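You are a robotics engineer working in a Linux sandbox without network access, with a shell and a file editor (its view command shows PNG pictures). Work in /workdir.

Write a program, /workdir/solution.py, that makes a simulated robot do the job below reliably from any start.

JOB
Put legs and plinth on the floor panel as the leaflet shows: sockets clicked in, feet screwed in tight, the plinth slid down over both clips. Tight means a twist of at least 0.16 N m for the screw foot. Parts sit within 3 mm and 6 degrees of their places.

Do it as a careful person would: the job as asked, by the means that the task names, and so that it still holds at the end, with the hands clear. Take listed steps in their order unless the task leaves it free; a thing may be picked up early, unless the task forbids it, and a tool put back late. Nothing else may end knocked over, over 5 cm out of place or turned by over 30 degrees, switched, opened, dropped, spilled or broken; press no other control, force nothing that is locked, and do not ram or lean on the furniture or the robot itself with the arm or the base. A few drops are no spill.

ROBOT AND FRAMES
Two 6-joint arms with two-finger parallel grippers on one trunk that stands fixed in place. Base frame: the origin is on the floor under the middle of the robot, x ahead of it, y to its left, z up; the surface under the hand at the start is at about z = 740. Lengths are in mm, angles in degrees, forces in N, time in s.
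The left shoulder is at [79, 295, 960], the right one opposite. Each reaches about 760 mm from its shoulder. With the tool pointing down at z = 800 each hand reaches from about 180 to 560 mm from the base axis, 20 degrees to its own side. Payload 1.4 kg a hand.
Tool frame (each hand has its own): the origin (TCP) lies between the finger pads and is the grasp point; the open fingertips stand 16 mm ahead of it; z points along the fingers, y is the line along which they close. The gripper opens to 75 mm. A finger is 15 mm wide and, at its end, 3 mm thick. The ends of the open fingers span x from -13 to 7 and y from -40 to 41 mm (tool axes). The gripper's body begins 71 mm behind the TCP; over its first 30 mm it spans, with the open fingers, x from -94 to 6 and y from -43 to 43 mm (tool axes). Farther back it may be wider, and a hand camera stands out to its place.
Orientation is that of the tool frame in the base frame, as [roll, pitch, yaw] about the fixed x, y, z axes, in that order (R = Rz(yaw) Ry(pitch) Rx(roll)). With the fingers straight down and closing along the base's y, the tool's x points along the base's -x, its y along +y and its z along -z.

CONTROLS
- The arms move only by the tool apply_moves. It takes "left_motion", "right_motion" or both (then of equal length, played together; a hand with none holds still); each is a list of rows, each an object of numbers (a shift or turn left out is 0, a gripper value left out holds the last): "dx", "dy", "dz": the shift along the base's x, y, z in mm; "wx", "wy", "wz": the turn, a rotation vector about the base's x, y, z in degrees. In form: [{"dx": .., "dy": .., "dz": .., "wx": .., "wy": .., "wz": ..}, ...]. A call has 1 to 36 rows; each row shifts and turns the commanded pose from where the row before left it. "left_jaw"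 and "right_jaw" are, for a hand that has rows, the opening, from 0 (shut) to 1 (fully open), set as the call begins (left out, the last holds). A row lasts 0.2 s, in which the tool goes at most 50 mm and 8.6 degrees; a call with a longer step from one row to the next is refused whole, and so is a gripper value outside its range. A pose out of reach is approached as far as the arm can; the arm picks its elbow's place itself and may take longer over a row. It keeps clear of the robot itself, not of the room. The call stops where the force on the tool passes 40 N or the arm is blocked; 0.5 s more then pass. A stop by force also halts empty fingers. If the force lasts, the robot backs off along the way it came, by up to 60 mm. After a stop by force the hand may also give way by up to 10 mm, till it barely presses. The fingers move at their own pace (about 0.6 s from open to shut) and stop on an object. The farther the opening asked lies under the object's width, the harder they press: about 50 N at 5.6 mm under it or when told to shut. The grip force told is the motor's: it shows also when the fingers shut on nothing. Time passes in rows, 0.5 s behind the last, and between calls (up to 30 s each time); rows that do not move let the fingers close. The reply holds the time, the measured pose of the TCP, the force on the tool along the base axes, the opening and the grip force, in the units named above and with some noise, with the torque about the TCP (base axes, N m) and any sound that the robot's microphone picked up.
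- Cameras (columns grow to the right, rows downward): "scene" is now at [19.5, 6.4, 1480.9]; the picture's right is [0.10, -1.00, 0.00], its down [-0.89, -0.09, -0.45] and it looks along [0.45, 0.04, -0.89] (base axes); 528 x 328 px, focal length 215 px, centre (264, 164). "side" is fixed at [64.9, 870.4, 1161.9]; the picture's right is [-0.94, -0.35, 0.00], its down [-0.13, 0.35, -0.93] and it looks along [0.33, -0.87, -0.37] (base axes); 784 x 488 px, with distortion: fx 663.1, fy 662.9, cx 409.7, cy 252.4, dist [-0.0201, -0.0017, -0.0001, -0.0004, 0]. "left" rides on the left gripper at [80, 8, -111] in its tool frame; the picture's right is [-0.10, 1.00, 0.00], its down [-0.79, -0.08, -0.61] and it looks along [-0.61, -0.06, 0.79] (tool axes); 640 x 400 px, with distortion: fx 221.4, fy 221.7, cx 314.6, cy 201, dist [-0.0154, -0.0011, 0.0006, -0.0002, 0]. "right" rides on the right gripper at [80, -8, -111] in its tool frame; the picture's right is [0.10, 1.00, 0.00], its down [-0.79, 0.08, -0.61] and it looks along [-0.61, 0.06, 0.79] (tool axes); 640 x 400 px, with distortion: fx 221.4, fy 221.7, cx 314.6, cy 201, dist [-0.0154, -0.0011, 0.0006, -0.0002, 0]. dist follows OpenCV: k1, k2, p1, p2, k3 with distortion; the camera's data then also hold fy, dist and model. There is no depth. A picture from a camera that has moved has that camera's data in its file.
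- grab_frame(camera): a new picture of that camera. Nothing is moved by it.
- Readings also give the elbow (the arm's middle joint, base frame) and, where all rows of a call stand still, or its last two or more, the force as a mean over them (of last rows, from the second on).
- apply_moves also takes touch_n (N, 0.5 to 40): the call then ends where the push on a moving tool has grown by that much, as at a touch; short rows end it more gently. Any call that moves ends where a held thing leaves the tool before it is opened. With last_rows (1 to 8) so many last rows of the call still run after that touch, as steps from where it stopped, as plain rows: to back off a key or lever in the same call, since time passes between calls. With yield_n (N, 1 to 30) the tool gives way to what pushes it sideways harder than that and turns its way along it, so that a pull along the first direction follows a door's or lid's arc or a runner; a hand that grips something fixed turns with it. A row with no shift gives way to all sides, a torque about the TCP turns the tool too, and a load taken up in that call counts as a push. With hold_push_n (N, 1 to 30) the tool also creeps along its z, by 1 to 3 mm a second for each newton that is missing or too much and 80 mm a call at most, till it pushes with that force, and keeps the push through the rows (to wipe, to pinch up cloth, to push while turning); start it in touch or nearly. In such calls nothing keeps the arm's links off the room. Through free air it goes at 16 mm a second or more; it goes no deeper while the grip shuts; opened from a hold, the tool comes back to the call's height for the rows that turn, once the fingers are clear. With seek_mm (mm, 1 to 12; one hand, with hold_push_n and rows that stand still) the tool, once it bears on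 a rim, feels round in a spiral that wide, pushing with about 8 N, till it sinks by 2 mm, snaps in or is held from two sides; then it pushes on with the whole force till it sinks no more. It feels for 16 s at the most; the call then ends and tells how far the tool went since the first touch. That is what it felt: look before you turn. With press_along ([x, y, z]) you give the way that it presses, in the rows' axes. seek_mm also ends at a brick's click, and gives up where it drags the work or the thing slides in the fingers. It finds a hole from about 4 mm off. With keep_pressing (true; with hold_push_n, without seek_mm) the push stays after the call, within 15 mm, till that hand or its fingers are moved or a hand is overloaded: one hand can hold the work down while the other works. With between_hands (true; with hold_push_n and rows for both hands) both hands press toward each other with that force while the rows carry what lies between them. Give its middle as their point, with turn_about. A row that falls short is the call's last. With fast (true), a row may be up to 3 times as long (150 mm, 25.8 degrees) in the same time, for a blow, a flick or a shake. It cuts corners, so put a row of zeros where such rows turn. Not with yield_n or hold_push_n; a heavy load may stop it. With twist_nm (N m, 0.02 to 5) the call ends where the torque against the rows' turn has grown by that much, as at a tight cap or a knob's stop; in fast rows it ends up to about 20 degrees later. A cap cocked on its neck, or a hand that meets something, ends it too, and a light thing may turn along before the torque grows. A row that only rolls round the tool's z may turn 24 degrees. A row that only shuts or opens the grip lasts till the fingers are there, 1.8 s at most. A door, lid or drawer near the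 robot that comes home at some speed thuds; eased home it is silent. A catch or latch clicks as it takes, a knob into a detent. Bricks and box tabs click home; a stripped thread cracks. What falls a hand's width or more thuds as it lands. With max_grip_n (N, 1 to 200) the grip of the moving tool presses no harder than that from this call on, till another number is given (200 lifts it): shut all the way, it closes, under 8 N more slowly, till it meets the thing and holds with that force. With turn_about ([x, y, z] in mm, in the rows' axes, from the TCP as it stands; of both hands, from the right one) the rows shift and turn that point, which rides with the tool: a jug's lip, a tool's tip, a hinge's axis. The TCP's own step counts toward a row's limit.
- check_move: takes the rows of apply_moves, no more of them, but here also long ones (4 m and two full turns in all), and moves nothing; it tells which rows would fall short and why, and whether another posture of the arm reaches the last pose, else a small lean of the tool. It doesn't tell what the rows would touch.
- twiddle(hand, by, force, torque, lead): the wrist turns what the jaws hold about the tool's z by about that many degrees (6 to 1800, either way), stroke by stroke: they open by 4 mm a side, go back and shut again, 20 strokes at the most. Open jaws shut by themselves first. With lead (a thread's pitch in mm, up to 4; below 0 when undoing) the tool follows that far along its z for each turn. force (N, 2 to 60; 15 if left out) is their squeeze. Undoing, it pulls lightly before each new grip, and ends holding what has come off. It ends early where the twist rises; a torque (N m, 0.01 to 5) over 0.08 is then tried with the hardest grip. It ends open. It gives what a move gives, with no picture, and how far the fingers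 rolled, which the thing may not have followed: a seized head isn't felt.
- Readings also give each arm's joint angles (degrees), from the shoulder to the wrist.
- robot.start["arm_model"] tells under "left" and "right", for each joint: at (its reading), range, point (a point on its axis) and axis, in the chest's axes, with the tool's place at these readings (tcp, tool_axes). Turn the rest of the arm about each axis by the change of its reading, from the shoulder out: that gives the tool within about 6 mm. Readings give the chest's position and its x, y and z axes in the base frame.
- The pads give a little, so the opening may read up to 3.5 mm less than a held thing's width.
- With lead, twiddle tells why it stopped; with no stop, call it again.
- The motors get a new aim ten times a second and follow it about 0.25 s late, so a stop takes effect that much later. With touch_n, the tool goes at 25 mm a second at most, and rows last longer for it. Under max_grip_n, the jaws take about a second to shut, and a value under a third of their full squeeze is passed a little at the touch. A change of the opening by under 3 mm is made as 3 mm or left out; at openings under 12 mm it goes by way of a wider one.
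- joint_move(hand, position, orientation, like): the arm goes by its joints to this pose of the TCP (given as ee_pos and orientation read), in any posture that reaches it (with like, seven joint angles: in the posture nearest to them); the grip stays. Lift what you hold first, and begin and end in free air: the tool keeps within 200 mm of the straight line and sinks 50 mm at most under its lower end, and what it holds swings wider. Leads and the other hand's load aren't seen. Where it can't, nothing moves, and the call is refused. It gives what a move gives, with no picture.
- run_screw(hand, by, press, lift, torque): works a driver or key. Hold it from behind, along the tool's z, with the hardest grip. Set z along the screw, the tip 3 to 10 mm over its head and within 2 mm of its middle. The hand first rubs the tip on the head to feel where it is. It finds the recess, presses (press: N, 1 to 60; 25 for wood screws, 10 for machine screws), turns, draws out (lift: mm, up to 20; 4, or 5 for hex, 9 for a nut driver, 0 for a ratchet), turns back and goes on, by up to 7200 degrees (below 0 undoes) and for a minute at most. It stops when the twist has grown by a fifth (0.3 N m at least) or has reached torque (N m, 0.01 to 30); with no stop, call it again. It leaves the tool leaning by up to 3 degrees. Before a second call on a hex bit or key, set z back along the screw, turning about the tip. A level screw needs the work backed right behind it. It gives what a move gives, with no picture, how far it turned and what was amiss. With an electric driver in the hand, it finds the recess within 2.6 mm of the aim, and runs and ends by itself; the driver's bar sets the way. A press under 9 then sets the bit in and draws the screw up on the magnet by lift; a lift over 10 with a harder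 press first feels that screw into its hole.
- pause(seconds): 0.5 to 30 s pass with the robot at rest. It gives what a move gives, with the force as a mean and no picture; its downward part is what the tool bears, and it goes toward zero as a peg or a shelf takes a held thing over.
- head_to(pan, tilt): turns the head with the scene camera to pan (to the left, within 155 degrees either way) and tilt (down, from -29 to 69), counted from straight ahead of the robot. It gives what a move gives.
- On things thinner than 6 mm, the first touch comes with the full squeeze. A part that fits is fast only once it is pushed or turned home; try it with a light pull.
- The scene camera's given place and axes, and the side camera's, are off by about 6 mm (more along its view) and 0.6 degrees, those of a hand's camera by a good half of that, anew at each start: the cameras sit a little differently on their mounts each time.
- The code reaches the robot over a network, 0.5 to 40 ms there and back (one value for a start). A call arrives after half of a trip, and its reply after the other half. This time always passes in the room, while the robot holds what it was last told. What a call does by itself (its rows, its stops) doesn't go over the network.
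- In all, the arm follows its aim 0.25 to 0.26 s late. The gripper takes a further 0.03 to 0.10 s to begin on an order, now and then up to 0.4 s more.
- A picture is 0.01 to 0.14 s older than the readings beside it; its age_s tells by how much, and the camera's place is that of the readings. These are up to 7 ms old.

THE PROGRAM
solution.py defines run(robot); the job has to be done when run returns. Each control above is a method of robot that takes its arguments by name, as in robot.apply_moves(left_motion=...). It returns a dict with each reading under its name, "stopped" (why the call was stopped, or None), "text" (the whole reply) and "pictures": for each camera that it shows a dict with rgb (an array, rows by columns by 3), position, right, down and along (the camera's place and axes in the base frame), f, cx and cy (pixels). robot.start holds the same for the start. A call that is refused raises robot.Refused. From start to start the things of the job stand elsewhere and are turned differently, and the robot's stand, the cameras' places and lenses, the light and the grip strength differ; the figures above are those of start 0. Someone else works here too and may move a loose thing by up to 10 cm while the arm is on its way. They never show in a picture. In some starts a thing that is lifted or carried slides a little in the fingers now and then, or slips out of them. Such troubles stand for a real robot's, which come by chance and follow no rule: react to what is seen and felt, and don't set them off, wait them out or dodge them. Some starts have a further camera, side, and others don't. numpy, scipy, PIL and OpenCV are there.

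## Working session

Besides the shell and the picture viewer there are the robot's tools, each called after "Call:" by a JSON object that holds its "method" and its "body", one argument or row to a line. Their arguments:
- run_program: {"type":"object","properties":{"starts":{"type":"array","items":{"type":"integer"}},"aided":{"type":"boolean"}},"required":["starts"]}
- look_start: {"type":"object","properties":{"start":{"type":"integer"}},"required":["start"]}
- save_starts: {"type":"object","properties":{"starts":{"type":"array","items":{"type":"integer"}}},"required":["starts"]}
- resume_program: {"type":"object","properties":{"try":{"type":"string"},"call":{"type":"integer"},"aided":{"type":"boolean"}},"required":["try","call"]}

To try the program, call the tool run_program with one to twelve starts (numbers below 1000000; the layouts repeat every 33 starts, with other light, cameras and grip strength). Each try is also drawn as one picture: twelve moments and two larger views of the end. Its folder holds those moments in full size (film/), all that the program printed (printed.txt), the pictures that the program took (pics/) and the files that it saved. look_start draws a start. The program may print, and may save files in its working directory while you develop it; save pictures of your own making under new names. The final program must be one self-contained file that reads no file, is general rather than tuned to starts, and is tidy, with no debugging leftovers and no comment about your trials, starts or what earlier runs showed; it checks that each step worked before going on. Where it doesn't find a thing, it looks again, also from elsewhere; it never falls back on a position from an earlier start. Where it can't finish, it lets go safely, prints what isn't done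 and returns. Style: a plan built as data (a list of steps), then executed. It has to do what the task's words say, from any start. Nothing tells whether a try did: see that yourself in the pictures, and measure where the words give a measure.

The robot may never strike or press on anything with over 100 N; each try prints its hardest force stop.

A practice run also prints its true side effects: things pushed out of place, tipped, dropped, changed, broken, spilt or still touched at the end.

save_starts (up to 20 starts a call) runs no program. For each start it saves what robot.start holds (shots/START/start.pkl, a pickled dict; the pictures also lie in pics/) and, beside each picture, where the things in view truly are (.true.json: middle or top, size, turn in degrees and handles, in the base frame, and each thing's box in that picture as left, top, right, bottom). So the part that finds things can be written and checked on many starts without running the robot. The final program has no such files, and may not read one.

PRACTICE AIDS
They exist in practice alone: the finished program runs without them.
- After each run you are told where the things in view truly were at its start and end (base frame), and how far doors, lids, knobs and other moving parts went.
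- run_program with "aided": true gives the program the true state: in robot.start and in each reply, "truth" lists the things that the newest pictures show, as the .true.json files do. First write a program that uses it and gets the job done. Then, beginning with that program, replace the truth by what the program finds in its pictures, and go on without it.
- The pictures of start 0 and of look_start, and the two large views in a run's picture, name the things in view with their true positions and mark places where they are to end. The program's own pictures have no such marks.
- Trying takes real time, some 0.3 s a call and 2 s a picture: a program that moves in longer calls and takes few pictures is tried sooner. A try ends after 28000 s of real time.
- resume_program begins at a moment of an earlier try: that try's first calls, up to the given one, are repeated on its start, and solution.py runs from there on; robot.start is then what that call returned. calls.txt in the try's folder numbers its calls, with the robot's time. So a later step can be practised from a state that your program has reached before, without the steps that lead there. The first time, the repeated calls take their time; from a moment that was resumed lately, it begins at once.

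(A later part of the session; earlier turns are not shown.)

```bash
cd /workdir && cat src/65_bench.py src/70_holding.py
```

```text
# ---------------------------------------------------------------- knowing what is where

LOOKOUTS = ((470, 230, 930, 0, 25), (360, 230, 920, 0, 0), (260, 240, 930, 0, -12),
            (270, 450, 930, 10, -12), (370, 450, 920, 0, 0), (470, 430, 930, 0, 25))  # x, y, z, yaw, pitch
PARKING = (270, 430, 960, 20, 5)
RESTING_SPOTS = ((0, -10), (0, -85), (0, 55), (-85, -10), (85, -10))  # on the panel, between the legs
UNSEEN_THINGS = Shape([box((150, 900), (-700, 700), (700, 858))], spacing=900)
BUMP = Shape([box((-7, 7), (-7, 7), (-30, 0))], spacing=50)


def posture(arm, x, y, z, yaw, pitch):
    return arm.build.joints(shifted(pointing(yaw * arm.side, pitch), (x, y * arm.side, z)))


def leg_slots(kind, count=4):
    return [Slot(f"{kind.name} {k + 1}", kind, spot) for k, spot in enumerate(LEG_PLACES[:count])]


def centre_of(part):
    return carry(part.place, part.kind.middle)


def gap_from(kind, place, obstacles):
    return gaps(carry(place, kind.shape.points[::3])[None], obstacles)[0]


class Bench:
    """The two arms, and what is known of the panel and the parts."""

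    def __init__(self, robot):
        self.robot = robot
        self.arms = [Arm(robot, "left", 1), Arm(robot, "right", -1)]
        self.panel = self.leaflet = self.hold = None
        self.loose, self.bumps, self.setbacks = [], [], 0
        self.calibrated = self.surveyed = self.inspected = False
        self.plinth_slot = Slot("the plinth", PLINTHS, (0, LEG_PLACES[0][1] + TAB_END + 1.5))
        self.slots = [*leg_slots(SOCKETS), *leg_slots(TUBES), *leg_slots(CLIPS, 2), self.plinth_slot, *leg_slots(FEET)]

    def other(self, arm):
        return self.arms[arm is self.arms[0]]

    @property
    def parts(self):
        return self.loose + [slot.part for slot in self.slots if slot.part]

    def things(self, but=None):
        """Shapes and poses of the parts."""
        return [(part.kind.shape, part.place) for part in self.parts if part is not but]

    def obstacles(self, but=None, wary=False):
        """wary: things may stand where they aren't known to."""
        obstacles = [(BASE_PLATE, pose()), *self.bumps, *self.things(but)]
        if self.panel is not None:
            obstacles += [(PANEL, self.panel), (LEAFLET, self.leaflet)]
        return obstacles + [(UNSEEN_THINGS, pose())] * wary

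    def missing(self):
        counts = {kind: kind.count - sum(part.kind is kind for part in self.parts) for kind in KINDS}
        return {kind: count for kind, count in counts.items() if count}

    def entered_by(self, part):
        return [slot for slot in self.slots if slot.kind is part.kind and slot.has_entered(self.panel, part.place)]

    def in_the_way(self, slot):
        room = [(slot.kind.shape, slot.poses(self.panel)[0])]
        others = [part for part in self.loose if slot not in self.entered_by(part)]
        return [part for part in others if gap_from(part.kind, part.place, room) < 14]

    def unseat(self, slot):
        self.loose.append(slot.part)
        slot.part, slot.fast = None, False

    # -- moving empty hands

    def go(self, arm, joints, opening=FULL_OPENING, wary=False):
        travel(arm, joints, self.obstacles(wary=wary) + body_of(self.other(arm)), opening)

    def park(self, arm, wary=False):
        goal = posture(arm, *PARKING)
        if np.abs(arm.aim - goal).max() > 2:
            self.go(arm, goal, wary=wary)

    def watch(self, arm, marks, facing, screens=()):
        """Post a hand where its camera sees marks past the screens."""
        postures = viewpoints(arm, marks, self.obstacles() + body_of(self.other(arm)), 1, facing, screens=screens)
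        if not postures:
            raise Setback(f"there is no room for the {arm.name} hand's camera")
        self.go(arm, postures[0])

    def pictures(self, arm, postures):
        self.park(self.other(arm), wary=True)
        for joints in postures:
            with contextlib.suppress(Stopped):
                self.go(arm, joints, wary=True)
            yield arm.look()

    def pictures_of(self, arm, marks, count, pool):
        return self.pictures(arm, viewpoints(arm, marks, self.obstacles(wary=True), count, pool=pool, seed=self.setbacks))

    def lookout_pictures(self, arm):
        """Pictures of the table on the arm's side; after each setback, from somewhat other places."""
        spread = np.array([25, 45, 0, 20, 4]) * bool(self.setbacks)
        lookouts = LOOKOUTS + np.random.default_rng(self.setbacks).uniform(-spread, spread, (len(LOOKOUTS), 5))
        postures = [posture(arm, *lookout) for lookout in lookouts]
        return list(self.pictures(arm, [joints for joints in postures if joint_room(joints) > 1]))

    # -- the panel

    def calibrate(self):
        """Find the panel, and by it the errors of both arms. Gives the pictures that were taken."""
        for arm in self.arms:
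            self.park(arm, wary=True)
        for pan, tilt in ((0, 62), (12, 55), (-12, 68)):
            self.robot.head_to(pan=pan - 3 * self.setbacks, tilt=tilt - 2 * self.setbacks)
            view = View(self.robot.grab_frame(camera="scene")["pictures"]["scene"])
            panel = find_panel(view)
            leaflet = None if panel is None else find_leaflet(view, panel)
            if leaflet is not None:
                break
        if panel is None:
            raise Setback("the floor panel wasn't found")
        self.panel = panel
        self.leaflet = pose((panel[0, 3] + 280, panel[1, 3], TABLE_Z)) if leaflet is None else leaflet
        calibration, views = Calibration(self.arms, panel), []
        for arm in self.arms:
            sighted = 0
            for count in (8, 13):
                if sighted < 6:
                    for view in self.pictures_of(arm, carry(calibration.panel, PANEL_MARKS), count, 0.25):
                        sighted += bool(calibration.add(view))
                        views.append(view)
            if sighted < 6:
                raise Setback(f"the {arm.name} hand's camera didn't make out the floor panel")
            views += self.lookout_pictures(arm)
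        self.panel = calibration.panel
        for view in views:
            view.arm.place_camera(view)
        for arm in self.arms:
            arm.white = panel_white([view for view in views if view.arm is arm], self.panel)
        self.calibrated = True
        return views

    def move_panel(self, seen):
        panel = pose((*seen[:2, 3], PANEL_Z), (0, 0, heading(seen[:, 0])))
        for slot in self.slots:
            if slot.part:
                slot.part.place = panel @ inverse(self.panel) @ slot.part.place
        self.panel = panel

    def measure_panel(self, view, but=None):
        """The panel's pose as one picture has it: what is left of the arm's errors shifts it as it does all else there."""
        marks = tuple(slot for slot in self.slots if slot.kind in (SOCKETS, TUBES) and slot.part not in (None, but))
        others = [(part.kind.shape, part.place) for part in self.parts if all(slot.part is not part for slot in marks)]
        seen = see_panel(panel_with(marks), self.panel, [view], others)
        if seen is None:
            raise Setback("the floor panel isn't where it was")
        self.move_panel(seen)
        return seen

    # -- the parts

    def best_fit(self, part, guesses, views, slack, alikes):
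        """The best fit about the guesses; with alikes, also about what looks like the first."""
        kind, others = part.kind, self.things(part)

        def fitted(starts, tries):
            return [locate(kind.shape, start, views, doubt(slack, start), others, tries) for start in starts]

        fits = fitted(guesses[:1], 30)
        fits += fitted(guesses[1:] + (look_alikes(kind, fits[0].place, views, others) if alikes else []), 8)
        return likeliest(kind, fits, views, others, 0.2 if kind is PLINTHS else 0.03)

    def confirm(self, part, views, least=0.43, spread=1.0):
        """Refine a loose part's pose by pictures. Tells whether it is there."""
        kind, guesses, entered = part.kind, [part.place], self.entered_by(part)
        slack = (4, 4, 2.5, 1, 1, 2) if kind is PLINTHS else (4, 4, 2.5, 3, 3, 20 if kind is TUBES else 6)
        if entered:
            height = part.place[2, 3] - PANEL_Z - kind.seat
            heights = np.arange(-THREAD_LENGTH * (kind is FEET), max(height, 1), 6)
            guesses += [raised(part.place, other - height) for other in heights]
        fit = self.best_fit(part, guesses, views, spread * np.array(slack), kind is CLIPS or not entered)
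        colour = np.clip(contour_score(kind, fit.place[None], views, 2.5)[0], 0, 0.5)
        there = fit.support + 0.3 * colour > least and fit.seen > 15
        if there:
            part.place = fit.place
        return there

    def sits(self, slot, views, panel, leeway, unseen=False):
        """Whether the pictures show the slot's part in its place. unseen: the answer if it is hidden in them."""
        kind, seat = slot.kind, slot.nearest(panel, slot.part.place)
        slack = (2, 2, 2, 0.7, 0.7, 0.7) if kind is PLINTHS else (2.5, 2.5, 3.5, 2, 2, 4)
        fit = self.best_fit(slot.part, [seat], views, slack, kind is CLIPS)
        return unseen if fit.seen < 20 else fit.support > 0.33 / leeway and slot.holds(seat, fit.place, leeway)

    def check(self, slot, arm):
        """See that a part which has been let go sits as it should."""
        part = slot.part
        if slot.kind is CLIPS:
            tubes = [(TUBE, other.place) for other in self.parts if other.kind is TUBES]
            self.watch(arm, carry(part.place, CLIP_TAB.corners), UP, tubes)
        view = arm.look()
        leeway = 1 + 0.5 * (slot.kind is FEET) + slot.fast + 0.25 * slot.doubts
        if not self.sits(slot, [view], self.measure_panel(view, part), leeway, unseen=slot.fast):
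            slot.doubts += 1
            self.unseat(slot)
            raise (Flaw if self.confirm(part, [view]) else Setback)(f"{slot.name} doesn't sit as it should")
        part.place = slot.nearest(self.panel, part.place)

    def look_over_panel(self):
        """Find the panel again. Gives the pictures."""
        views = [view for arm in self.arms for view in self.pictures_of(arm, carry(self.panel, PANEL_MARKS), 3, 0.25)]
        seen = see_panel(PANEL, self.panel, views, self.things())
        if seen is None:
            seen = seek_panel(panel_with(tuple(slot for slot in self.slots if slot.part)), self.panel, views)
        if seen is None:
            raise Setback("the floor panel wasn't found again")
        self.move_panel(seen)
        return views

    def all_still_in(self, views):
        """Whether the uppermost parts on the panel sit as they should. Any that doesn't counts as loose again."""
        count = len(self.loose)
        for index, slot in reversed(list(enumerate(self.slots))):
            upper = [later for later in self.slots[index + 1:] if later.part and later.spot == slot.spot]
            hung = slot.kind is CLIPS and self.plinth_slot.part
            if slot.done and not upper and not self.sits(slot, views, self.panel, 6 if hung else 2, unseen=True):
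                for undone in (slot, self.plinth_slot) if hung else (slot,):
                    self.unseat(undone)
        return len(self.loose) == count

    def find_loose(self, views):
        """Find all parts that aren't in yet; what the pictures leave in doubt is looked at from nearer."""
        self.loose = [part for part in self.loose
                      if self.confirm(part, best_views(part.kind, views, centre_of(part), self.things(part)), 0.56)]
        visited = []
        for least, closer in ((0.97, True), (0.85, True), (0.7, False)):
            found = find_parts(self.missing(), views, self.panel, self.leaflet, self.things())
            self.loose += [part for merit, part in found if merit > least]
            for kind, count in self.missing().items() if closer else ():
                spots = [centre_of(part) for merit, part in found if part.kind is kind and merit <= least]
                spots += colour_peaks(kind.colour, views, self.leaflet)
                fresh = (spot for spot in spots if all(np.linalg.norm(spot - other) > 60 for other in visited)
                         and gaps(spot[None, None], [(LEAFLET, self.leaflet), *self.things()])[0] > 8)
                for spot in itertools.islice(fresh, count):
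                    visited.append(spot)
                    marks = spot + ring(120 if kind is PLINTHS else 40, 0, 8)
                    views = views + list(self.pictures_of(self.arms[int(spot[1] < 0)], marks, 2, 0.04))

    def survey(self):
        if self.calibrated:
            near = self.look_over_panel()
            views = near + [view for arm in self.arms[::-1] for view in self.lookout_pictures(arm)]
        else:
            views = near = self.calibrate()
        self.find_loose(views)
        if not self.all_still_in(near):
            self.find_loose(views)
        self.surveyed = True

    def inspect(self):
        self.surveyed = self.inspected = self.all_still_in(self.look_over_panel())

    # -- planning moves

    def resting_sites(self, part):
        """Where a part can be set down: on the panel, out of the way of all that is to go on it."""
        kind = part.kind
        others = self.things(part) + [(slot.kind.shape, slot.poses(self.panel)[0]) for slot in self.slots if not slot.part]
        turns = [turn(stand) for stand in kind.stands]
        spots = list(carry(self.panel, np.c_[RESTING_SPOTS, np.zeros(len(RESTING_SPOTS))]))
        if kind is TUBES and abs(tilt_of(part.place) - 90) < 20:
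            axis = part.place[:3, 2]
            turns = [*turns[:1], turn(unit(np.cross(UP, axis)) * (90 - tilt_of(part.place))) @ part.place[:3, :3]]
        if kind is PLINTHS:
            others = self.things(part)
            if abs(tilt_of(part.place) - 90) < 8 and lowest(kind, part.place) < TABLE_Z + 5:
                spots.append(np.r_[centre_of(part)[:2], TABLE_Z])
        sites = []
        for spot, axes, yaw in itertools.product(spots, turns, range(0, 360, 30)):
            axes = turn(UP * (yaw + heading(self.panel[:, 0]))) @ axes
            place = pose(spot - axes @ kind.middle, axes)
            place = raised(place, spot[2] - lowest(kind, place))
            overhang = np.abs(carry(inverse(self.panel) @ place, kind.shape.corners)[:, :2]).max() - 150
            if gap_from(kind, place, others) > 20 and (overhang < 15 or spot[2] == TABLE_Z):
                sites.append(Site(place))
        return sites

    def plan_move(self, part, ends, regrasp=True):
        """The first hop on a part's best way to one of the ends; with regrasp, also by way of rests."""
        grasps, hold = grasps_on(part.kind), self.hold
        chance = np.random.default_rng(self.setbacks).uniform(0, min(self.setbacks, 2), len(grasps.costs))
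        grasps = Grasps(grasps.tools, grasps.widths, grasps.costs + chance)
        if hold:
            held = inverse(hold.inside) @ pose((0, 0, -2.5))  # fingers that reach too far down may touch
            grasps = Grasps(np.r_[grasps.tools, [held]], np.r_[grasps.widths, hold.width], np.r_[grasps.costs, 0])
        sites = [Site(part.place), *ends, *(self.resting_sites(part) if regrasp else ())]
        return best_move(self.arms, grasps, sites, len(ends), self.obstacles(part), hold and hold.arm) if ends else None
# ---------------------------------------------------------------- holding a part

NO_FORCE = np.zeros(3)


class Hold:
    """A part in a hand. inside is its pose in the tool's frame; caught, it is in its place and can't be carried off."""

    def __init__(self, bench, part, move):
        self.bench, self.arm, self.part, self.width = bench, move.arm, part, move.width
        self.source, inside = part.place, inverse(self.arm.tool) @ part.place
        self.inside = shifted(inside, (0, -(inside @ move.grasp)[1, 3], 0))
        self.trim, self.caught = np.zeros(6), False

    @property
    def place(self):
        return self.arm.tool @ self.inside

    @property
    def firm(self):
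        return -5.5 < self.arm.opening - self.width < 4

    def height_over(self, seat):
        return self.place[2, 3] - seat[2, 3]

    def joints_at(self, places):
        return self.arm.build.joints(places @ inverse(self.inside))

    def aim_for(self, place, force=NO_FORCE):
        """The aim that brings the part to a place, bears its weight and has it push with a force."""
        kind, joints = self.part.kind, self.joints_at(place)
        return joints + self.trim + self.arm.build.strain(joints, carry(place, kind.middle), force + UP * kind.weight)

    def play(self, path, **options):
        self.arm.play(path, **options)
        if not self.firm:
            raise Setback(f"the {self.part.kind.name} has slipped from the fingers")

    def carry_to(self, place):
        self.trim = np.zeros(6)
        load = carry(self.inside, self.part.kind.shape.points[::5])
        self.play(route(self.arm, self.aim_for(place), self.bench.obstacles(self.part), self.width, load))

    def glide(self, place, force=NO_FORCE, mm=8):
        """Move the part straight to a place."""
        count = rows_needed(self.place, place, mm, 4)
        path = self.joints_at(np.r_[[self.place], between(self.place, place, count)])
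        leads = np.linspace(self.arm.aim - path[0], self.aim_for(place, force) - path[-1], count + 1)
        self.play(eased(self.arm.aim, (path + leads)[1:]))

    def settle(self, place):
        self.arm.settle(place @ inverse(self.inside), tries=2)
        self.trim = self.trim + self.arm.aim - self.aim_for(place)

    def stir(self, place, force, swings):
        """Push the part toward a place while it swings to and fro by each of the steps in turn."""
        steps = np.concatenate([np.outer(np.sin(np.arange(1, 9) * np.pi / 4), swing) for swing in swings])
        shares = np.minimum(np.arange(1, len(steps) + 1) / 3, 1)
        middles = self.arm.aim + np.outer(shares, self.aim_for(place, force) - self.arm.aim)
        self.play(middles + self.joints_at(nudged(place, steps)) - self.joints_at(place))

    def look(self, spread=1.0, watcher=None):
        """Find how the part lies in the fingers, by the hand's own camera or the other's. Gives the picture."""
        kind, view = self.part.kind, (watcher or self.arm).look()
        if watcher:
            self.play([self.arm.aim])
            view.covers.append((hand_shape(round(self.width)), self.arm.tool))
        tool, place = self.arm.tool, self.place
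        lever = place[:3, 3] - carry(tool, (0, 0, 8))
        slack = np.array((3, 3, 3, 1, 2, 1) if kind is PLINTHS else (3, 1.5, 3, 2, 7, 6))
        others = self.bench.things(self.part)

        def fitted(guess, width, tries):
            return locate(kind.shape, guess, [view], doubt(width * slack, tool, lever), others, tries)

        fit = fitted(place, spread, int(15 + 20 * spread))
        rivals = [fitted(raised(fit.place, -slide), 0.7, 3) for slide in (6, 12, 18, 24)]
        rivals += [fitted(guess, 0.7, 3) for guess in turned_alikes(kind, fit.place, [view], others)]
        if fit.support < 0.45:
            rivals += [fitted(place, 3, 75), *(fitted(raised(place, -slide), 1, 15) for slide in (10, 20))]
        fit = likeliest(kind, [fit, *(rival for rival in rivals if rival.support > 0.42)], [view], others, 0.05)
        if fit.support < 0.3:
            raise Setback(f"the {kind.name} can't be made out in the fingers")
        self.inside = inverse(tool) @ fit.place
        return view

    def sight(self, slot, seat, spread=1.0, watcher=None):
        """Measure the part and the panel in one picture. Gives the seat as it is seen there."""
        view = self.look(spread, watcher)
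        self.part.place = self.place
        return slot.nearest(self.bench.measure_panel(view), seat)

    def let_go(self, lift=PICK_LIFT):
        arm = self.arm
        arm.relax()
        self.part.place = self.place
        arm.set_fingers(opening_for(self.width))
        self.bench.hold = None
        withdraw(arm, lift)


def withdraw(arm, lift=PICK_LIFT):
    """Take open fingers up and away from what is between them."""
    tool = arm.aimed
    path = arm.build.joints(np.r_[between(tool, raised(tool, lift), math.ceil(lift / 12)), [hover_of(tool, lift)]])
    reachable = list(itertools.takewhile(lambda joints: joint_room(joints) > 0, path))
    arm.play(eased(arm.aim, reachable or [arm.aim]))


def come_over(bench, part, move, replan):
    """Bring a hand over a part and look at it, till the grasp that suits what is seen is at hand."""
    for _ in range(4):
        arm, tool = move.arm, part.place @ move.grasp
        bench.park(bench.other(arm))
        bench.go(arm, arm.build.joints(hover_of(tool, PICK_LIFT)), opening_for(move.width))
        if not bench.confirm(part, [arm.look()]):
            raise Setback(f"the {part.kind.name} isn't where it was")
        seen = part.place @ move.grasp
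        cost = crowding(arm, seen[None], np.array([move.width]), PICK_LIFT, bench.obstacles(part))[0]
        if np.abs(step_to(tool, seen)).max() < 6 and np.isfinite(cost):
            return move
        move = replan()
        if move is None:
            break
    raise Setback(f"no sure grasp on the {part.kind.name} was found")


def come_down(bench, arm, tool):
    """Lower open fingers to a tool pose from over it."""
    arm.line(raised(tool, PICK_LIFT))
    arm.line(raised(tool, 2), 10)
    if arm.distance_to(tool) < 9:
        arm.settle(tool)
    miss = arm.tool[:3, 3] - tool[:3, 3]
    if np.hypot(*miss[:2]) > 4 or miss[2] > 4:
        tips = carry(arm.tool, np.concatenate(both_fingers(np.array([[1, 1.5, 16]]), arm.opening)))
        bench.bumps += [(BUMP, pose(tip)) for tip in tips if tip[2] < TRAY_CLUTTER_Z + 5]
        withdraw(arm)
        raise Setback("something is in the fingers' way")


def take(bench, part, move):
    """Come down on a part from over it, and grip it."""
    arm = move.arm
    come_down(bench, arm, part.place @ move.grasp)
    tool = arm.tool
    arm.set_fingers(0, max_grip_n=200)
    hold = Hold(bench, part, move)
    if not hold.firm or arm.distance_to(tool) > 7:
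        arm.set_fingers(opening_for(move.width))
        withdraw(arm)
        raise Setback(f"the {part.kind.name} wasn't gripped as meant")
    bench.hold = hold
    return hold


def lift_off(hold, spread=1.0):
    heights = [PICK_LIFT, PICK_LIFT + TABLE_Z - lowest(hold.part.kind, hold.place),
               *(slot.kind.entry + 15 for slot in hold.bench.entered_by(hold.part))]
    hold.glide(raised(hold.place, max(heights)), mm=10)
    hold.look(spread)
    hold.part.place = hold.place


def set_down(hold, place):
    """Stand the part at a place, let go, and see how it has come to rest."""
    hold.carry_to(raised(place, PICK_LIFT))
    with contextlib.suppress(Setback):
        hold.look(0.5)
    hold.glide(raised(place, 8))
    hold.settle(raised(place, 8))
    hold.glide(raised(place, -1), -UP * 2, mm=4)
    if hold.height_over(place) > 4:
        hold.glide(raised(place, -1), -UP * 6, mm=4)
    if hold.height_over(place) > 6:
        raise Setback(f"something is under the {hold.part.kind.name}")
    hold.let_go()
    if not hold.bench.confirm(hold.part, [hold.arm.look()], spread=2):
        raise Setback(f"the {hold.part.kind.name} didn't stay where it was set down")
```

```bash
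cd /workdir && cat src/72_scooping.py src/73_fetching.py src/75_fitting.py src/78_screwing.py src/80_plan.py
```

```text
# ---------------------------------------------------------------- scooping up what no plain grasp reaches

SCOOP_RUN, SCOOP_RISE = 12, 12  # a fingertip starts so far from the edge, and so high


@dataclass
class Scoop:
    """One fingertip slides along the table to an edge; as the fingers shut, the part swings into line with them.

    In the part's frame: the grasp that comes of it, the point where the edge meets the table, the ways in and up."""

    grasp: np.ndarray
    width: float
    cost: float
    swing: float
    edge: np.ndarray
    way: np.ndarray
    up: np.ndarray
    depth: float
    narrowing: tuple = ()  # openings on the way to shutting

    def tool(self, opening, depth):
        """The tool's pose with the lower fingertip on the table, that far past the edge."""
        side = np.cross(self.up, self.way)
        tool = pose(rotation=turn(side * self.swing) @ self.grasp[:3, :3])
        tips = (carry(tool, corners) for corners in both_fingers(FINGER_TIP[:4], opening))
        tip = min(tips, key=lambda corners: corners.mean(0) @ self.up)
        foremost = self.way * (tip @ self.way).max() + self.up * (tip @ self.up).min() + side * (tip @ side).mean()
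        return shifted(tool, self.edge + self.way * depth - foremost)

    def stages(self):
        """Where the open hand starts and where it ends, both somewhat raised."""
        return [shifted(self.tool(opening_for(self.width), depth), self.up * SCOOP_RISE)
                for depth in (-SCOOP_RUN, self.depth)]


@functools.cache
def scoops_on(kind):
    """A clip is scooped by the wall of its ring, a plinth that lies on its rails by its upper edge."""
    scoops = []
    if kind is CLIPS:
        for angle, side, lean in itertools.product(range(140, 401, 10), (90, -90), range(32, 53, 3)):
            out = turn(UP * angle)[:, 0]
            grasp = pose(out * 19 + UP * 21) @ pointing(angle + side)
            scoops.append(Scoop(grasp, 6, lean / 4, -lean, out * 21, -out, UP, 3, (20, 14)))
    if kind is PLINTHS:
        for x, yaw, pitch, swing in itertools.product(range(-80, 81, 20), (0, 180), range(0, 55, 3), (30, 35, 40)):
            grasp = pose((x, BOARD / 2, 87)) @ pointing(yaw, pitch) @ pose((0, 0, -16))
            cost = abs(x) / 10 + pitch / 20 + swing / 10
            scoops.append(Scoop(grasp, BOARD, cost, swing, np.array([x, -9, 100]), -UP, np.array([0, 1, 0]), 14))
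    return [scoop for scoop in scoops if carry(scoop.stages[1], hand_points(round(opening_for(scoop.width)))[1])
            .dot(scoop.up).min() > scoop.edge @ scoop.up + SCOOP_RISE + 2]


def plan_scoop(bench, part):
    """The best scoop for a part, as a move that has the scoop's start for its grasp."""
    scoops = [scoop for scoop in scoops_on(part.kind) if part.place[2, :3] @ scoop.up > 0.8]
    moves = []
    for arm in bench.arms if scoops else ():
        starts, ends = part.place @ np.swapaxes([scoop.stages for scoop in scoops], 0, 1)
        costs = np.maximum(reach_costs(arm, starts, Site(part.place)), reach_costs(arm, ends, Site(part.place)))
        costs += [scoop.cost for scoop in scoops]
        for k in np.argsort(costs)[:min(40, np.isfinite(costs).sum())]:
            tools, widths = np.array([starts[k], ends[k]]), np.full(2, scoops[k].width)
            cost = 2 * REGRASP_COST + costs[k] + crowding(arm, tools, widths, PICK_LIFT, bench.obstacles(part)).max()
            moves.append(Move(cost, arm, scoops[k].stages[0], scoops[k].width, None, False, scoops[k]))
    return min((move for move in moves if np.isfinite(move.cost)), key=lambda move: move.cost, default=None)


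def scoop_up(bench, part, move):
    """Come down before a part, slide a fingertip up to it, and shut the fingers while that one stays on the table."""
    arm, scoop, wide = move.arm, move.scoop, opening_for(move.width)
    come_down(bench, arm, part.place @ move.grasp)
    start = part.place @ scoop.tool(wide, -SCOOP_RUN)
    arm.line(shifted(arm.aimed, start[:3, 3] - arm.tool[:3, 3] - UP * 4), 4)
    for opening in (wide, *scoop.narrowing):
        goal = part.place @ scoop.tool(opening, scoop.depth)
        sink = max(0, start[2, 3] - goal[2, 3])
        for again in range(4 if opening == wide else 1):
            shift = (goal - arm.tool)[:3, 3] * (1, 1, 0) - UP * sink
            if not again or shift @ part.place[:3, :3] @ scoop.way > 2:
                arm.line(shifted(arm.aimed, shift), 4, opening=opening)
        start = goal
    arm.set_fingers(0, max_grip_n=200)
    bench.hold = hold = Hold(bench, part, move)
    hold.inside = inverse(scoop.grasp)
    hold.source = raised(hold.place, max(0, TABLE_Z - lowest(part.kind, hold.place)))
    return hold
# ---------------------------------------------------------------- fetching a part


def plan_way(bench, part, ends):
    """A part's first move on its way to one of the ends. It is scooped up if plain grasps are very awkward."""
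    moves = [bench.plan_move(part, ends)]
    if moves[0] is None or moves[0].cost > 5 * REGRASP_COST:
        moves.append(plan_scoop(bench, part))
    return min(filter(None, moves), key=lambda move: move.cost, default=None)


def fetch(bench, part, move, ends, slot=None):
    """Take a part, changing the grasp on the way as needed. Gives the hold and the end that it suits."""
    for _ in range(4):
        if move is None:
            break
        move = come_over(bench, part, move, lambda: plan_way(bench, part, ends))
        hold = (scoop_up if move.scoop else take)(bench, part, move)
        if move.last and slot and slot.has_entered(bench.panel, part.place):
            return hold, move.goal
        lift_off(hold, 2 if move.scoop else 1)
        move = bench.plan_move(part, ends) or move
        if move.scoop:
            break
        if move.last:
            return hold, move.goal
        set_down(hold, move.goal)
        move = plan_way(bench, part, ends)
    raise Setback(f"no way was found to bring the {part.kind.name} to its place")


def put_aside(bench, part):
    """Move a loose part to where it is out of the way."""
    ends = bench.resting_sites(part)
    set_down(*fetch(bench, part, plan_way(bench, part, ends), ends))
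# ---------------------------------------------------------------- putting parts in

SEARCHES = {  # how far a part swings sideways (mm) and is turned (degrees) in each round of feeling for the way in
    SOCKETS: ((6, 0), (8, 0), (10, 0), (10, 3), (10, -3), (12, 0), (12, 5), (12, -5)),
    TUBES: ((6, 0), (7, 8), (7, -8), (8, 0), (7, 16), (7, -16), (7, 24), (7, -24), (7, -32), (9, -12), (9, 4), (9, 20)),
    CLIPS: ((6, 0), (8, 0), (10, 0), (10, 0), (12, 0), (12, 0), (14, 0)),
    FEET: ((6, 0), (8, 0), (10, 0), (10, 0), (12, 0), (12, 0)),
}
SHAKES = ((2, 0), (3, 5), (4, 8), (7, 8), (12, 5))  # push (N) and swing (mm) for a part that sticks on its way down
PRESSES = (8, 14, 19, 23, 27, 31, 35, 38)
MOST_LAG = 135  # the robot takes an arm that trails its aim by much more for blocked
PANEL_WITHIN, PANEL_DRAWN_TO = 445, 420


def choose_part(bench, slot):
    """The loose part that is easiest to bring to a slot, its first move, and the ways that it may end."""
    kind = slot.kind
    parts = [part for part in bench.loose if part.kind is kind and slot.has_entered(bench.panel, part.place)]
    if not parts:
        parts, slot.turned = [part for part in bench.loose if part.kind is kind], 0
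    ends = [Site(place, kind.entry + 20, pressed=kind is SOCKETS) for place in slot.poses(bench.panel)]
    if not parts:
        raise Setback(f"no {kind.name} was found")
    for direct in (True, False):
        moves = [bench.plan_move(part, ends, regrasp=False) if direct else plan_way(bench, part, ends) for part in parts]
        options = sorted((option for option in zip(parts, moves) if option[1]), key=lambda option: option[1].cost)
        if options and (not direct or options[0][1].cost < 2 * REGRASP_COST):
            return *options[0], ends
    raise Setback(f"no way was found to bring a {kind.name} to its place")


def cross(radius, direction):
    return [np.r_[turn(UP * angle)[:, 0] * radius, 0, 0, 0] for angle in (direction, direction + 90)]


def feel_way_in(hold, slot, seat):
    """Rest the part on what takes it and stir it about till it drops in. Gives the seat as it was felt."""
    entry = slot.kind.entry
    inside = entry - (9 if slot.kind is TUBES else 3)  # a tube also sinks a little when its flats don't match
    hold.carry_to(raised(seat, entry + 18))
    for _ in range(3):
        seat = hold.sight(slot, seat)
        hold.glide(raised(seat, entry + 7), mm=6)
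        seat = hold.sight(slot, seat, 0.4)
        hold.settle(raised(seat, entry + 4))
        hold.glide(raised(seat, entry - 3), -UP * 2.5, mm=3)
        for count, (radius, yaw) in enumerate(SEARCHES[slot.kind]):
            height = hold.height_over(seat)
            if height < inside:
                break
            hold.stir(raised(seat, min(entry, height) - 3) @ yawed(yaw), -UP * 3, cross(radius, 34 * count))
        seat = hold.sight(slot, seat, 0.4)
        step = step_to(seat, hold.place)
        if step[2] < inside + 1 and slot.kind.in_line(step):
            return nudged(seat, step * (1, 1, 0, 0, 0, slot.kind is not CLIPS))
        hold.glide(raised(hold.place, entry + 18 - step[2]))
    raise Setback(f"{slot.name} didn't find its way in")


def work_down(hold, seat, sideways=NO_FORCE):
    """Slide a part down to its seat, shaking it the harder the more it sticks. Tells whether it got there."""
    along, across, about = np.r_[seat[:3, 0], 0, 0, 0], np.r_[seat[:3, 1], 0, 0, 0], np.r_[0, 0, 0, UP]
    ways = {PLINTHS: (along, along), TUBES: (along, across, about)}.get(hold.part.kind, (along, across))
    level = 0
    for _ in range(25):
        (push, swing), height = SHAKES[level], hold.height_over(seat)
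        lower, force = raised(seat, max(height - 14, -1)), sideways - UP * push
        if swing:
            hold.stir(lower, force, swing * np.array(ways))
        else:
            hold.glide(lower, force, mm=5)
        level += hold.height_over(seat) > height - 2
        if hold.height_over(seat) < 1 or level == len(SHAKES) or (level > 1 and hold.height_over(seat) < 2.5):
            break
    return hold.height_over(seat) < 2.5


def true_up(hold, slot, seat, watcher=None):
    """Shift and turn a part that has play in its seat till it is seen in the middle of that."""
    for _ in range(4):
        seat = hold.sight(slot, seat, 0.4, watcher)
        step = step_to(hold.place, seat) * ((1, 1, 0, 0, 0, 0) if watcher else (0, 0, 0, 0, 0, 1))
        if np.linalg.norm(step) < 1.5:
            break
        step = np.clip(step, -5, 5)
        hold.play([hold.arm.aim + hold.joints_at(nudged(hold.place, step)) - hold.joints_at(hold.place)] * 2)
    return seat


def click_in(hold, slot, seat):
    """Press a socket ever harder till it snaps home. Tells whether it is in."""
    arm, start = hold.arm, hold.arm.joints
    strain = arm.build.strain(start, hold.place[:3, 3], -UP)
    arm.sounds.clear()
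    for force in PRESSES:
        path = joint_path(arm, [arm.aim, start + strain * force], 12, 3)
        path = path[np.linalg.norm(arm.build.tool(path)[:, :3, 3] - arm.tool[:3, 3], axis=1) < MOST_LAG]
        if arm.sounds or not len(path):
            break
        try:
            hold.play(path)
        except Stopped:
            break
    snapped = any("snap" in sound for sound in arm.sounds)
    arm.relax()
    seat = hold.sight(slot, seat, 0.4)
    return hold.height_over(seat) < (3.5 if snapped else 1.2)


def leave_in(hold, slot, watcher=None):
    """Let go of a part in its slot, and see that it stays as it should."""
    bench, part = hold.bench, hold.part
    hold.let_go(slot.kind.entry + 20)
    bench.loose.remove(part)
    slot.part = part
    bench.check(slot, watcher or hold.arm)


def put_in(bench, slot):
    hold, seat = fetch(bench, *choose_part(bench, slot), slot)
    if not slot.has_entered(bench.panel, hold.place):
        seat = feel_way_in(hold, slot, seat)
    hold.caught = True
    if slot.kind is SOCKETS:
        slot.fast = click_in(hold, slot, seat)
        if not slot.fast:
            raise Setback(f"{slot.name} didn't click in")
    else:
        work_down(hold, seat)
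    if slot.kind is CLIPS:
        true_up(hold, slot, seat)
    leave_in(hold, slot)


def hang_plinth(bench, slot):
    """Set the plinth's face against the clips' tabs and slide it down, while the other hand's camera watches."""
    hold, seat = fetch(bench, *choose_part(bench, slot), slot)
    watcher, out, entry = bench.other(hold.arm), seat[:3, 1], slot.kind.entry
    if not slot.has_entered(bench.panel, hold.place):
        hold.carry_to(shifted(seat, UP * (entry + 23) + out * 14))
    hold.part.place = hold.place
    bench.watch(watcher, carry(seat, box((-149, -105, 105, 149), (0,), (0, 30, 70))), -out)
    for _ in range(3):
        for gap, spread in ((14, 1), (4, 0.5)) if not slot.has_entered(bench.panel, hold.place) else ():
            seat = hold.sight(slot, seat, spread, watcher)
            hold.glide(shifted(seat, UP * entry + out * gap), mm=5)
            hold.settle(shifted(seat, UP * entry + out * gap))
        hold.glide(shifted(seat, UP * min(entry, hold.height_over(seat)) - out * 1.5), -out * 2.5, mm=3)
        if work_down(hold, shifted(seat, -out * 1.5), -out * 2):
            hold.glide(seat, -UP * 2, mm=3)
            seat = true_up(hold, slot, seat, watcher)
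            hold.caught = slot.holds(seat, hold.place, leeway=1.3)
            if hold.caught:
                return leave_in(hold, slot, watcher)
        hold.stir(raised(seat, entry), NO_FORCE, [np.r_[seat[:3, 0] * 5, 0, 0, 0]] * 2)
        hold.glide(shifted(seat, UP * (entry + 23) + out * 14))
    raise Setback("the plinth didn't slide down over the clips")


def draw_panel_near(bench, slot):
    """Slide the panel toward the robot by a socket that is fast in it, so that the far legs can be pressed."""
    part = slot.part
    goal = shifted(part.place, (PANEL_DRAWN_TO - bench.panel[0, 3], 0, 0))
    ends = [Site(goal, PICK_LIFT, pressed=True)]
    move = bench.plan_move(part, ends, regrasp=False)
    if move is None:
        raise Setback("no grasp was found by which to draw the panel nearer")
    hold = take(bench, part, come_over(bench, part, move, lambda: bench.plan_move(part, ends, regrasp=False)))
    hold.caught, start = True, hold.place
    goal = shifted(start, goal[:3, 3] - part.place[:3, 3])
    for place in [*between(start, goal, rows_needed(start, goal, 12, 5)), goal, goal]:
        aim = hold.arm.aim + hold.joints_at(nudged(hold.place, np.clip(step_to(hold.place, place), -15, 15))) - hold.arm.joints
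        if hold.arm.distance_to(hold.arm.build.tool(aim)) < MOST_LAG / 1.5:
            hold.play(joint_path(hold.arm, [hold.arm.aim, aim], 5, 2))
    hold.arm.relax()
    bench.move_panel(hold.place @ inverse(start) @ bench.panel)
    hold.let_go()
    bench.surveyed = False
# ---------------------------------------------------------------- screwing feet tight

LONGEST_STROKE, TURN_PER_ROW = 200, 16
FREE_TURN = THREAD_TURN - 60
LIGHT_GRIP, FIRM_GRIP = 10, 30  # N: with either, the fingers slip before the panel would turn along
SNUG, TIGHT = 0.12, 0.42  # N m
DISC_WIDTH, DISC_OPENING = 54, 66


def disc_grasps(foot, pitch, yaws):
    """Tool poses with the fingertips on the rim of the disc of a foot whose origin is at that point."""
    point = foot + UP * (FOOT_HEIGHT - DISC + 3.5)
    return np.array([tool for tool, _, _ in grasps_at(point, DISC_WIDTH, 16, yaws, (pitch,), corner=5)])


@dataclass
class Stroke:
    """A hand's clockwise turn about a foot's axis, from the first yaw to the last."""

    arm: Arm
    pitch: float
    first: float
    last: float

    @property
    def yaw(self):
        middle = (self.first + self.last) / 2
        return middle + wrapped(heading(self.arm.tool[:, 1]) - 90 - middle)

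    @property
    def gripping(self):
        return abs(self.arm.opening - DISC_WIDTH) < 5

    def aims(self, foot, end, push=0.0, sink=0.0):
        count = 1 + max(1, math.ceil(abs(end - self.yaw) / TURN_PER_ROW))
        tools = disc_grasps(foot, self.pitch, np.linspace(self.yaw, end, count))
        path = self.arm.build.joints(shifted(tools, np.linspace(0, -sink * UP, count)))
        return np.array([joints + self.arm.build.strain(joints, foot, -UP * push) for joints in path])

    def sweep(self, aims, opening, wait, **options):
        self.arm.play(np.r_[[aims[0]] * wait, eased(aims[0], aims[1:])], opening, fast=True, **options)

    def go_back(self, foot):
        self.sweep(self.aims(foot, self.first), DISC_OPENING, 2)

    def spin(self, foot, angle):
        """Turn the foot quickly by that angle, following it down its thread."""
        sink = THREAD_LENGTH * angle / THREAD_TURN
        self.sweep(self.aims(foot, self.yaw - angle, 1.5, sink), 0, 4, max_grip_n=LIGHT_GRIP)

    def pull(self, foot):
        """Turn in small steps till the stroke ends or the twist is well over what is asked. Tells whether it is."""
        arm = self.arm
        arm.set_fingers(0, max_grip_n=FIRM_GRIP)
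        for _ in range(LONGEST_STROKE // 6):
            before, after = self.aims(foot, self.yaw - (12 if arm.torque[2] < SNUG else 4))
            arm.play([arm.aim + (after - before) * share for share in (0.5, 1, 1)])
            if arm.torque[2] > TIGHT or self.yaw < self.last + 6 or not self.gripping:
                break
        return arm.torque[2] > TIGHT and self.gripping


def choose_stroke(bench, slot):
    yaws, options = np.arange(270, -271, -10), []
    foot = carry(bench.panel, (*slot.spot, FEET.seat - THREAD_LENGTH))
    obstacles = bench.obstacles(slot.part)
    for arm, pitch in itertools.product(bench.arms, range(-20, 51, 10)):
        tools = disc_grasps(foot, pitch, yaws)
        costs = reach_costs(arm, tools, Site(pose(foot), PICK_LIFT + THREAD_LENGTH))
        some = np.isfinite(costs)
        costs[some] += crowding(arm, tools[some], np.full(some.sum(), DISC_WIDTH), PICK_LIFT, obstacles)
        for length in range(3, LONGEST_STROKE // 10 + 1):
            means = np.lib.stride_tricks.sliding_window_view(costs, length + 1).mean(1)
            first = means.argmin()
            stroke = Stroke(arm, pitch, yaws[first], yaws[first + length])
            options.append((means[first] + abs(pitch + 5) / 20 + 60 / length, stroke))
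    cost, stroke = min(options, key=lambda option: option[0])
    if np.isinf(cost):
        raise Setback(f"{slot.name} can't be turned from anywhere")
    return stroke


def tighten(bench, slot):
    """Turn a foot stroke by stroke: quickly while it is sure to run free, then feeling for the twist."""
    stroke, part = choose_stroke(bench, slot), slot.part
    arm, sweep = stroke.arm, stroke.first - stroke.last
    bench.park(bench.other(arm))
    bench.go(arm, arm.build.joints(hover_of(disc_grasps(part.place[:3, 3], stroke.pitch, [stroke.first])[0], PICK_LIFT)))
    view = arm.look()
    bench.measure_panel(view)
    if not bench.confirm(part, [view]) or not slot.has_entered(bench.panel, part.place):
        bench.unseat(slot)
        raise Setback(f"{slot.name} isn't in its tube")

    def foot():
        return np.r_[part.place[:2, 3], slot.poses(bench.panel)[0][2, 3]]

    if abs(foot()[2] - part.place[2, 3]) > 4:
        slot.turned = np.clip(slot.turned + (foot()[2] - part.place[2, 3]) * THREAD_TURN / THREAD_LENGTH, 0, THREAD_TURN)
    come_down(bench, arm, disc_grasps(foot(), stroke.pitch, [stroke.first])[0])
    arm.set_fingers(DISC_OPENING)
    for _ in range(math.ceil(1.5 * THREAD_TURN / sweep) + 2):
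        angle = min(sweep, FREE_TURN - slot.turned)
        if angle > 0:
            stroke.spin(foot(), angle)
            slot.turned += angle * stroke.gripping
        if slot.turned >= FREE_TURN and stroke.yaw > stroke.last + 20:
            slot.fast = stroke.pull(foot())
        if slot.fast or not stroke.gripping:
            break
        stroke.go_back(foot())
    part.place = pose(foot())
    arm.relax()
    arm.set_fingers(FULL_OPENING)
    withdraw(arm)
    if not slot.fast:
        raise Setback(f"{slot.name} didn't get tight")
    bench.check(slot, arm)
# ---------------------------------------------------------------- the plan

MOST_SETBACKS, MOST_SETBACKS_A_STEP = 24, 7


@dataclass
class Step:
    name: str
    done: Callable[[], bool]
    do: Callable[[], None]
    setbacks: int = 0


def free_hands(bench):
    """Let go of what is held: where it is if it is caught there or has gone, else where it can stand."""
    hold = bench.hold
    if hold is None:
        return
    hold.arm.relax()
    if hold.caught or not hold.firm:
        return hold.let_go()
    withdraw(hold.arm, 20)
    hold.part.place = hold.place
    bench.park(bench.other(hold.arm))
    move = bench.plan_move(hold.part, bench.resting_sites(hold.part), regrasp=False)
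    set_down(hold, move.goal if move else hold.source)


def take_stock(bench):
    free_hands(bench)
    bench.survey()


def steps_for(bench, slot):
    steps = [
        Step(f"make room for {slot.name}", lambda: slot.part or not bench.in_the_way(slot),
             lambda: put_aside(bench, bench.in_the_way(slot)[0])),
        Step(f"put in {slot.name}", lambda: slot.part,
             lambda: (hang_plinth if slot.kind is PLINTHS else put_in)(bench, slot)),
    ]
    if slot.kind is FEET:
        steps.append(Step(f"screw {slot.name} tight", lambda: slot.fast, lambda: tighten(bench, slot)))
    return steps


def assembly_steps(bench):
    """The leaflet's steps: sockets (the nearest first), tubes, clips, plinth, feet."""
    first, *sockets = sorted(bench.slots[:SOCKETS.count], key=lambda slot: slot.poses(bench.panel)[0][0, 3])
    return [
        *steps_for(bench, first),
        Step("draw the panel within reach", lambda: bench.panel[0, 3] < PANEL_WITHIN or all(s.part for s in sockets),
             lambda: draw_panel_near(bench, first)),
        *(step for slot in sockets + bench.slots[SOCKETS.count:] for step in steps_for(bench, slot)),
        Step("look the work over", lambda: bench.inspected, bench.inspect),
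    ]


def execute(bench, plan):
    """Do the first step that isn't done, again and again. Tells whether all have got done."""
    for _ in range(3 * len(plan) + 3 * MOST_SETBACKS):
        step = next((step for step in plan if not step.done()), None)
        if step is None:
            return True
        if step.setbacks >= MOST_SETBACKS_A_STEP or bench.setbacks >= MOST_SETBACKS:
            break
        try:
            step.do()
        except Exception as trouble:
            print(f"{step.name}: {trouble}")
            step.setbacks, bench.setbacks = step.setbacks + 1, bench.setbacks + 1
            bench.surveyed = isinstance(trouble, Flaw)
    return False


def stand_clear(bench):
    for action in (free_hands, free_hands, lambda _: bench.hold and bench.hold.let_go(),
                   *(functools.partial(Bench.park, arm=arm, wary=True) for arm in bench.arms * 2)):
            action(bench)


def run(robot):
    bench = Bench(robot)
    plan = [Step("find the panel and the parts", lambda: bench.surveyed, lambda: take_stock(bench))]
    if execute(bench, plan):
        plan += assembly_steps(bench)
        execute(bench, plan)
    stand_clear(bench)
    undone = [slot.name for slot in bench.slots if not slot.done]
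    print(f"Not done: {', '.join(undone)}." if undone else "All parts are in place.")
```

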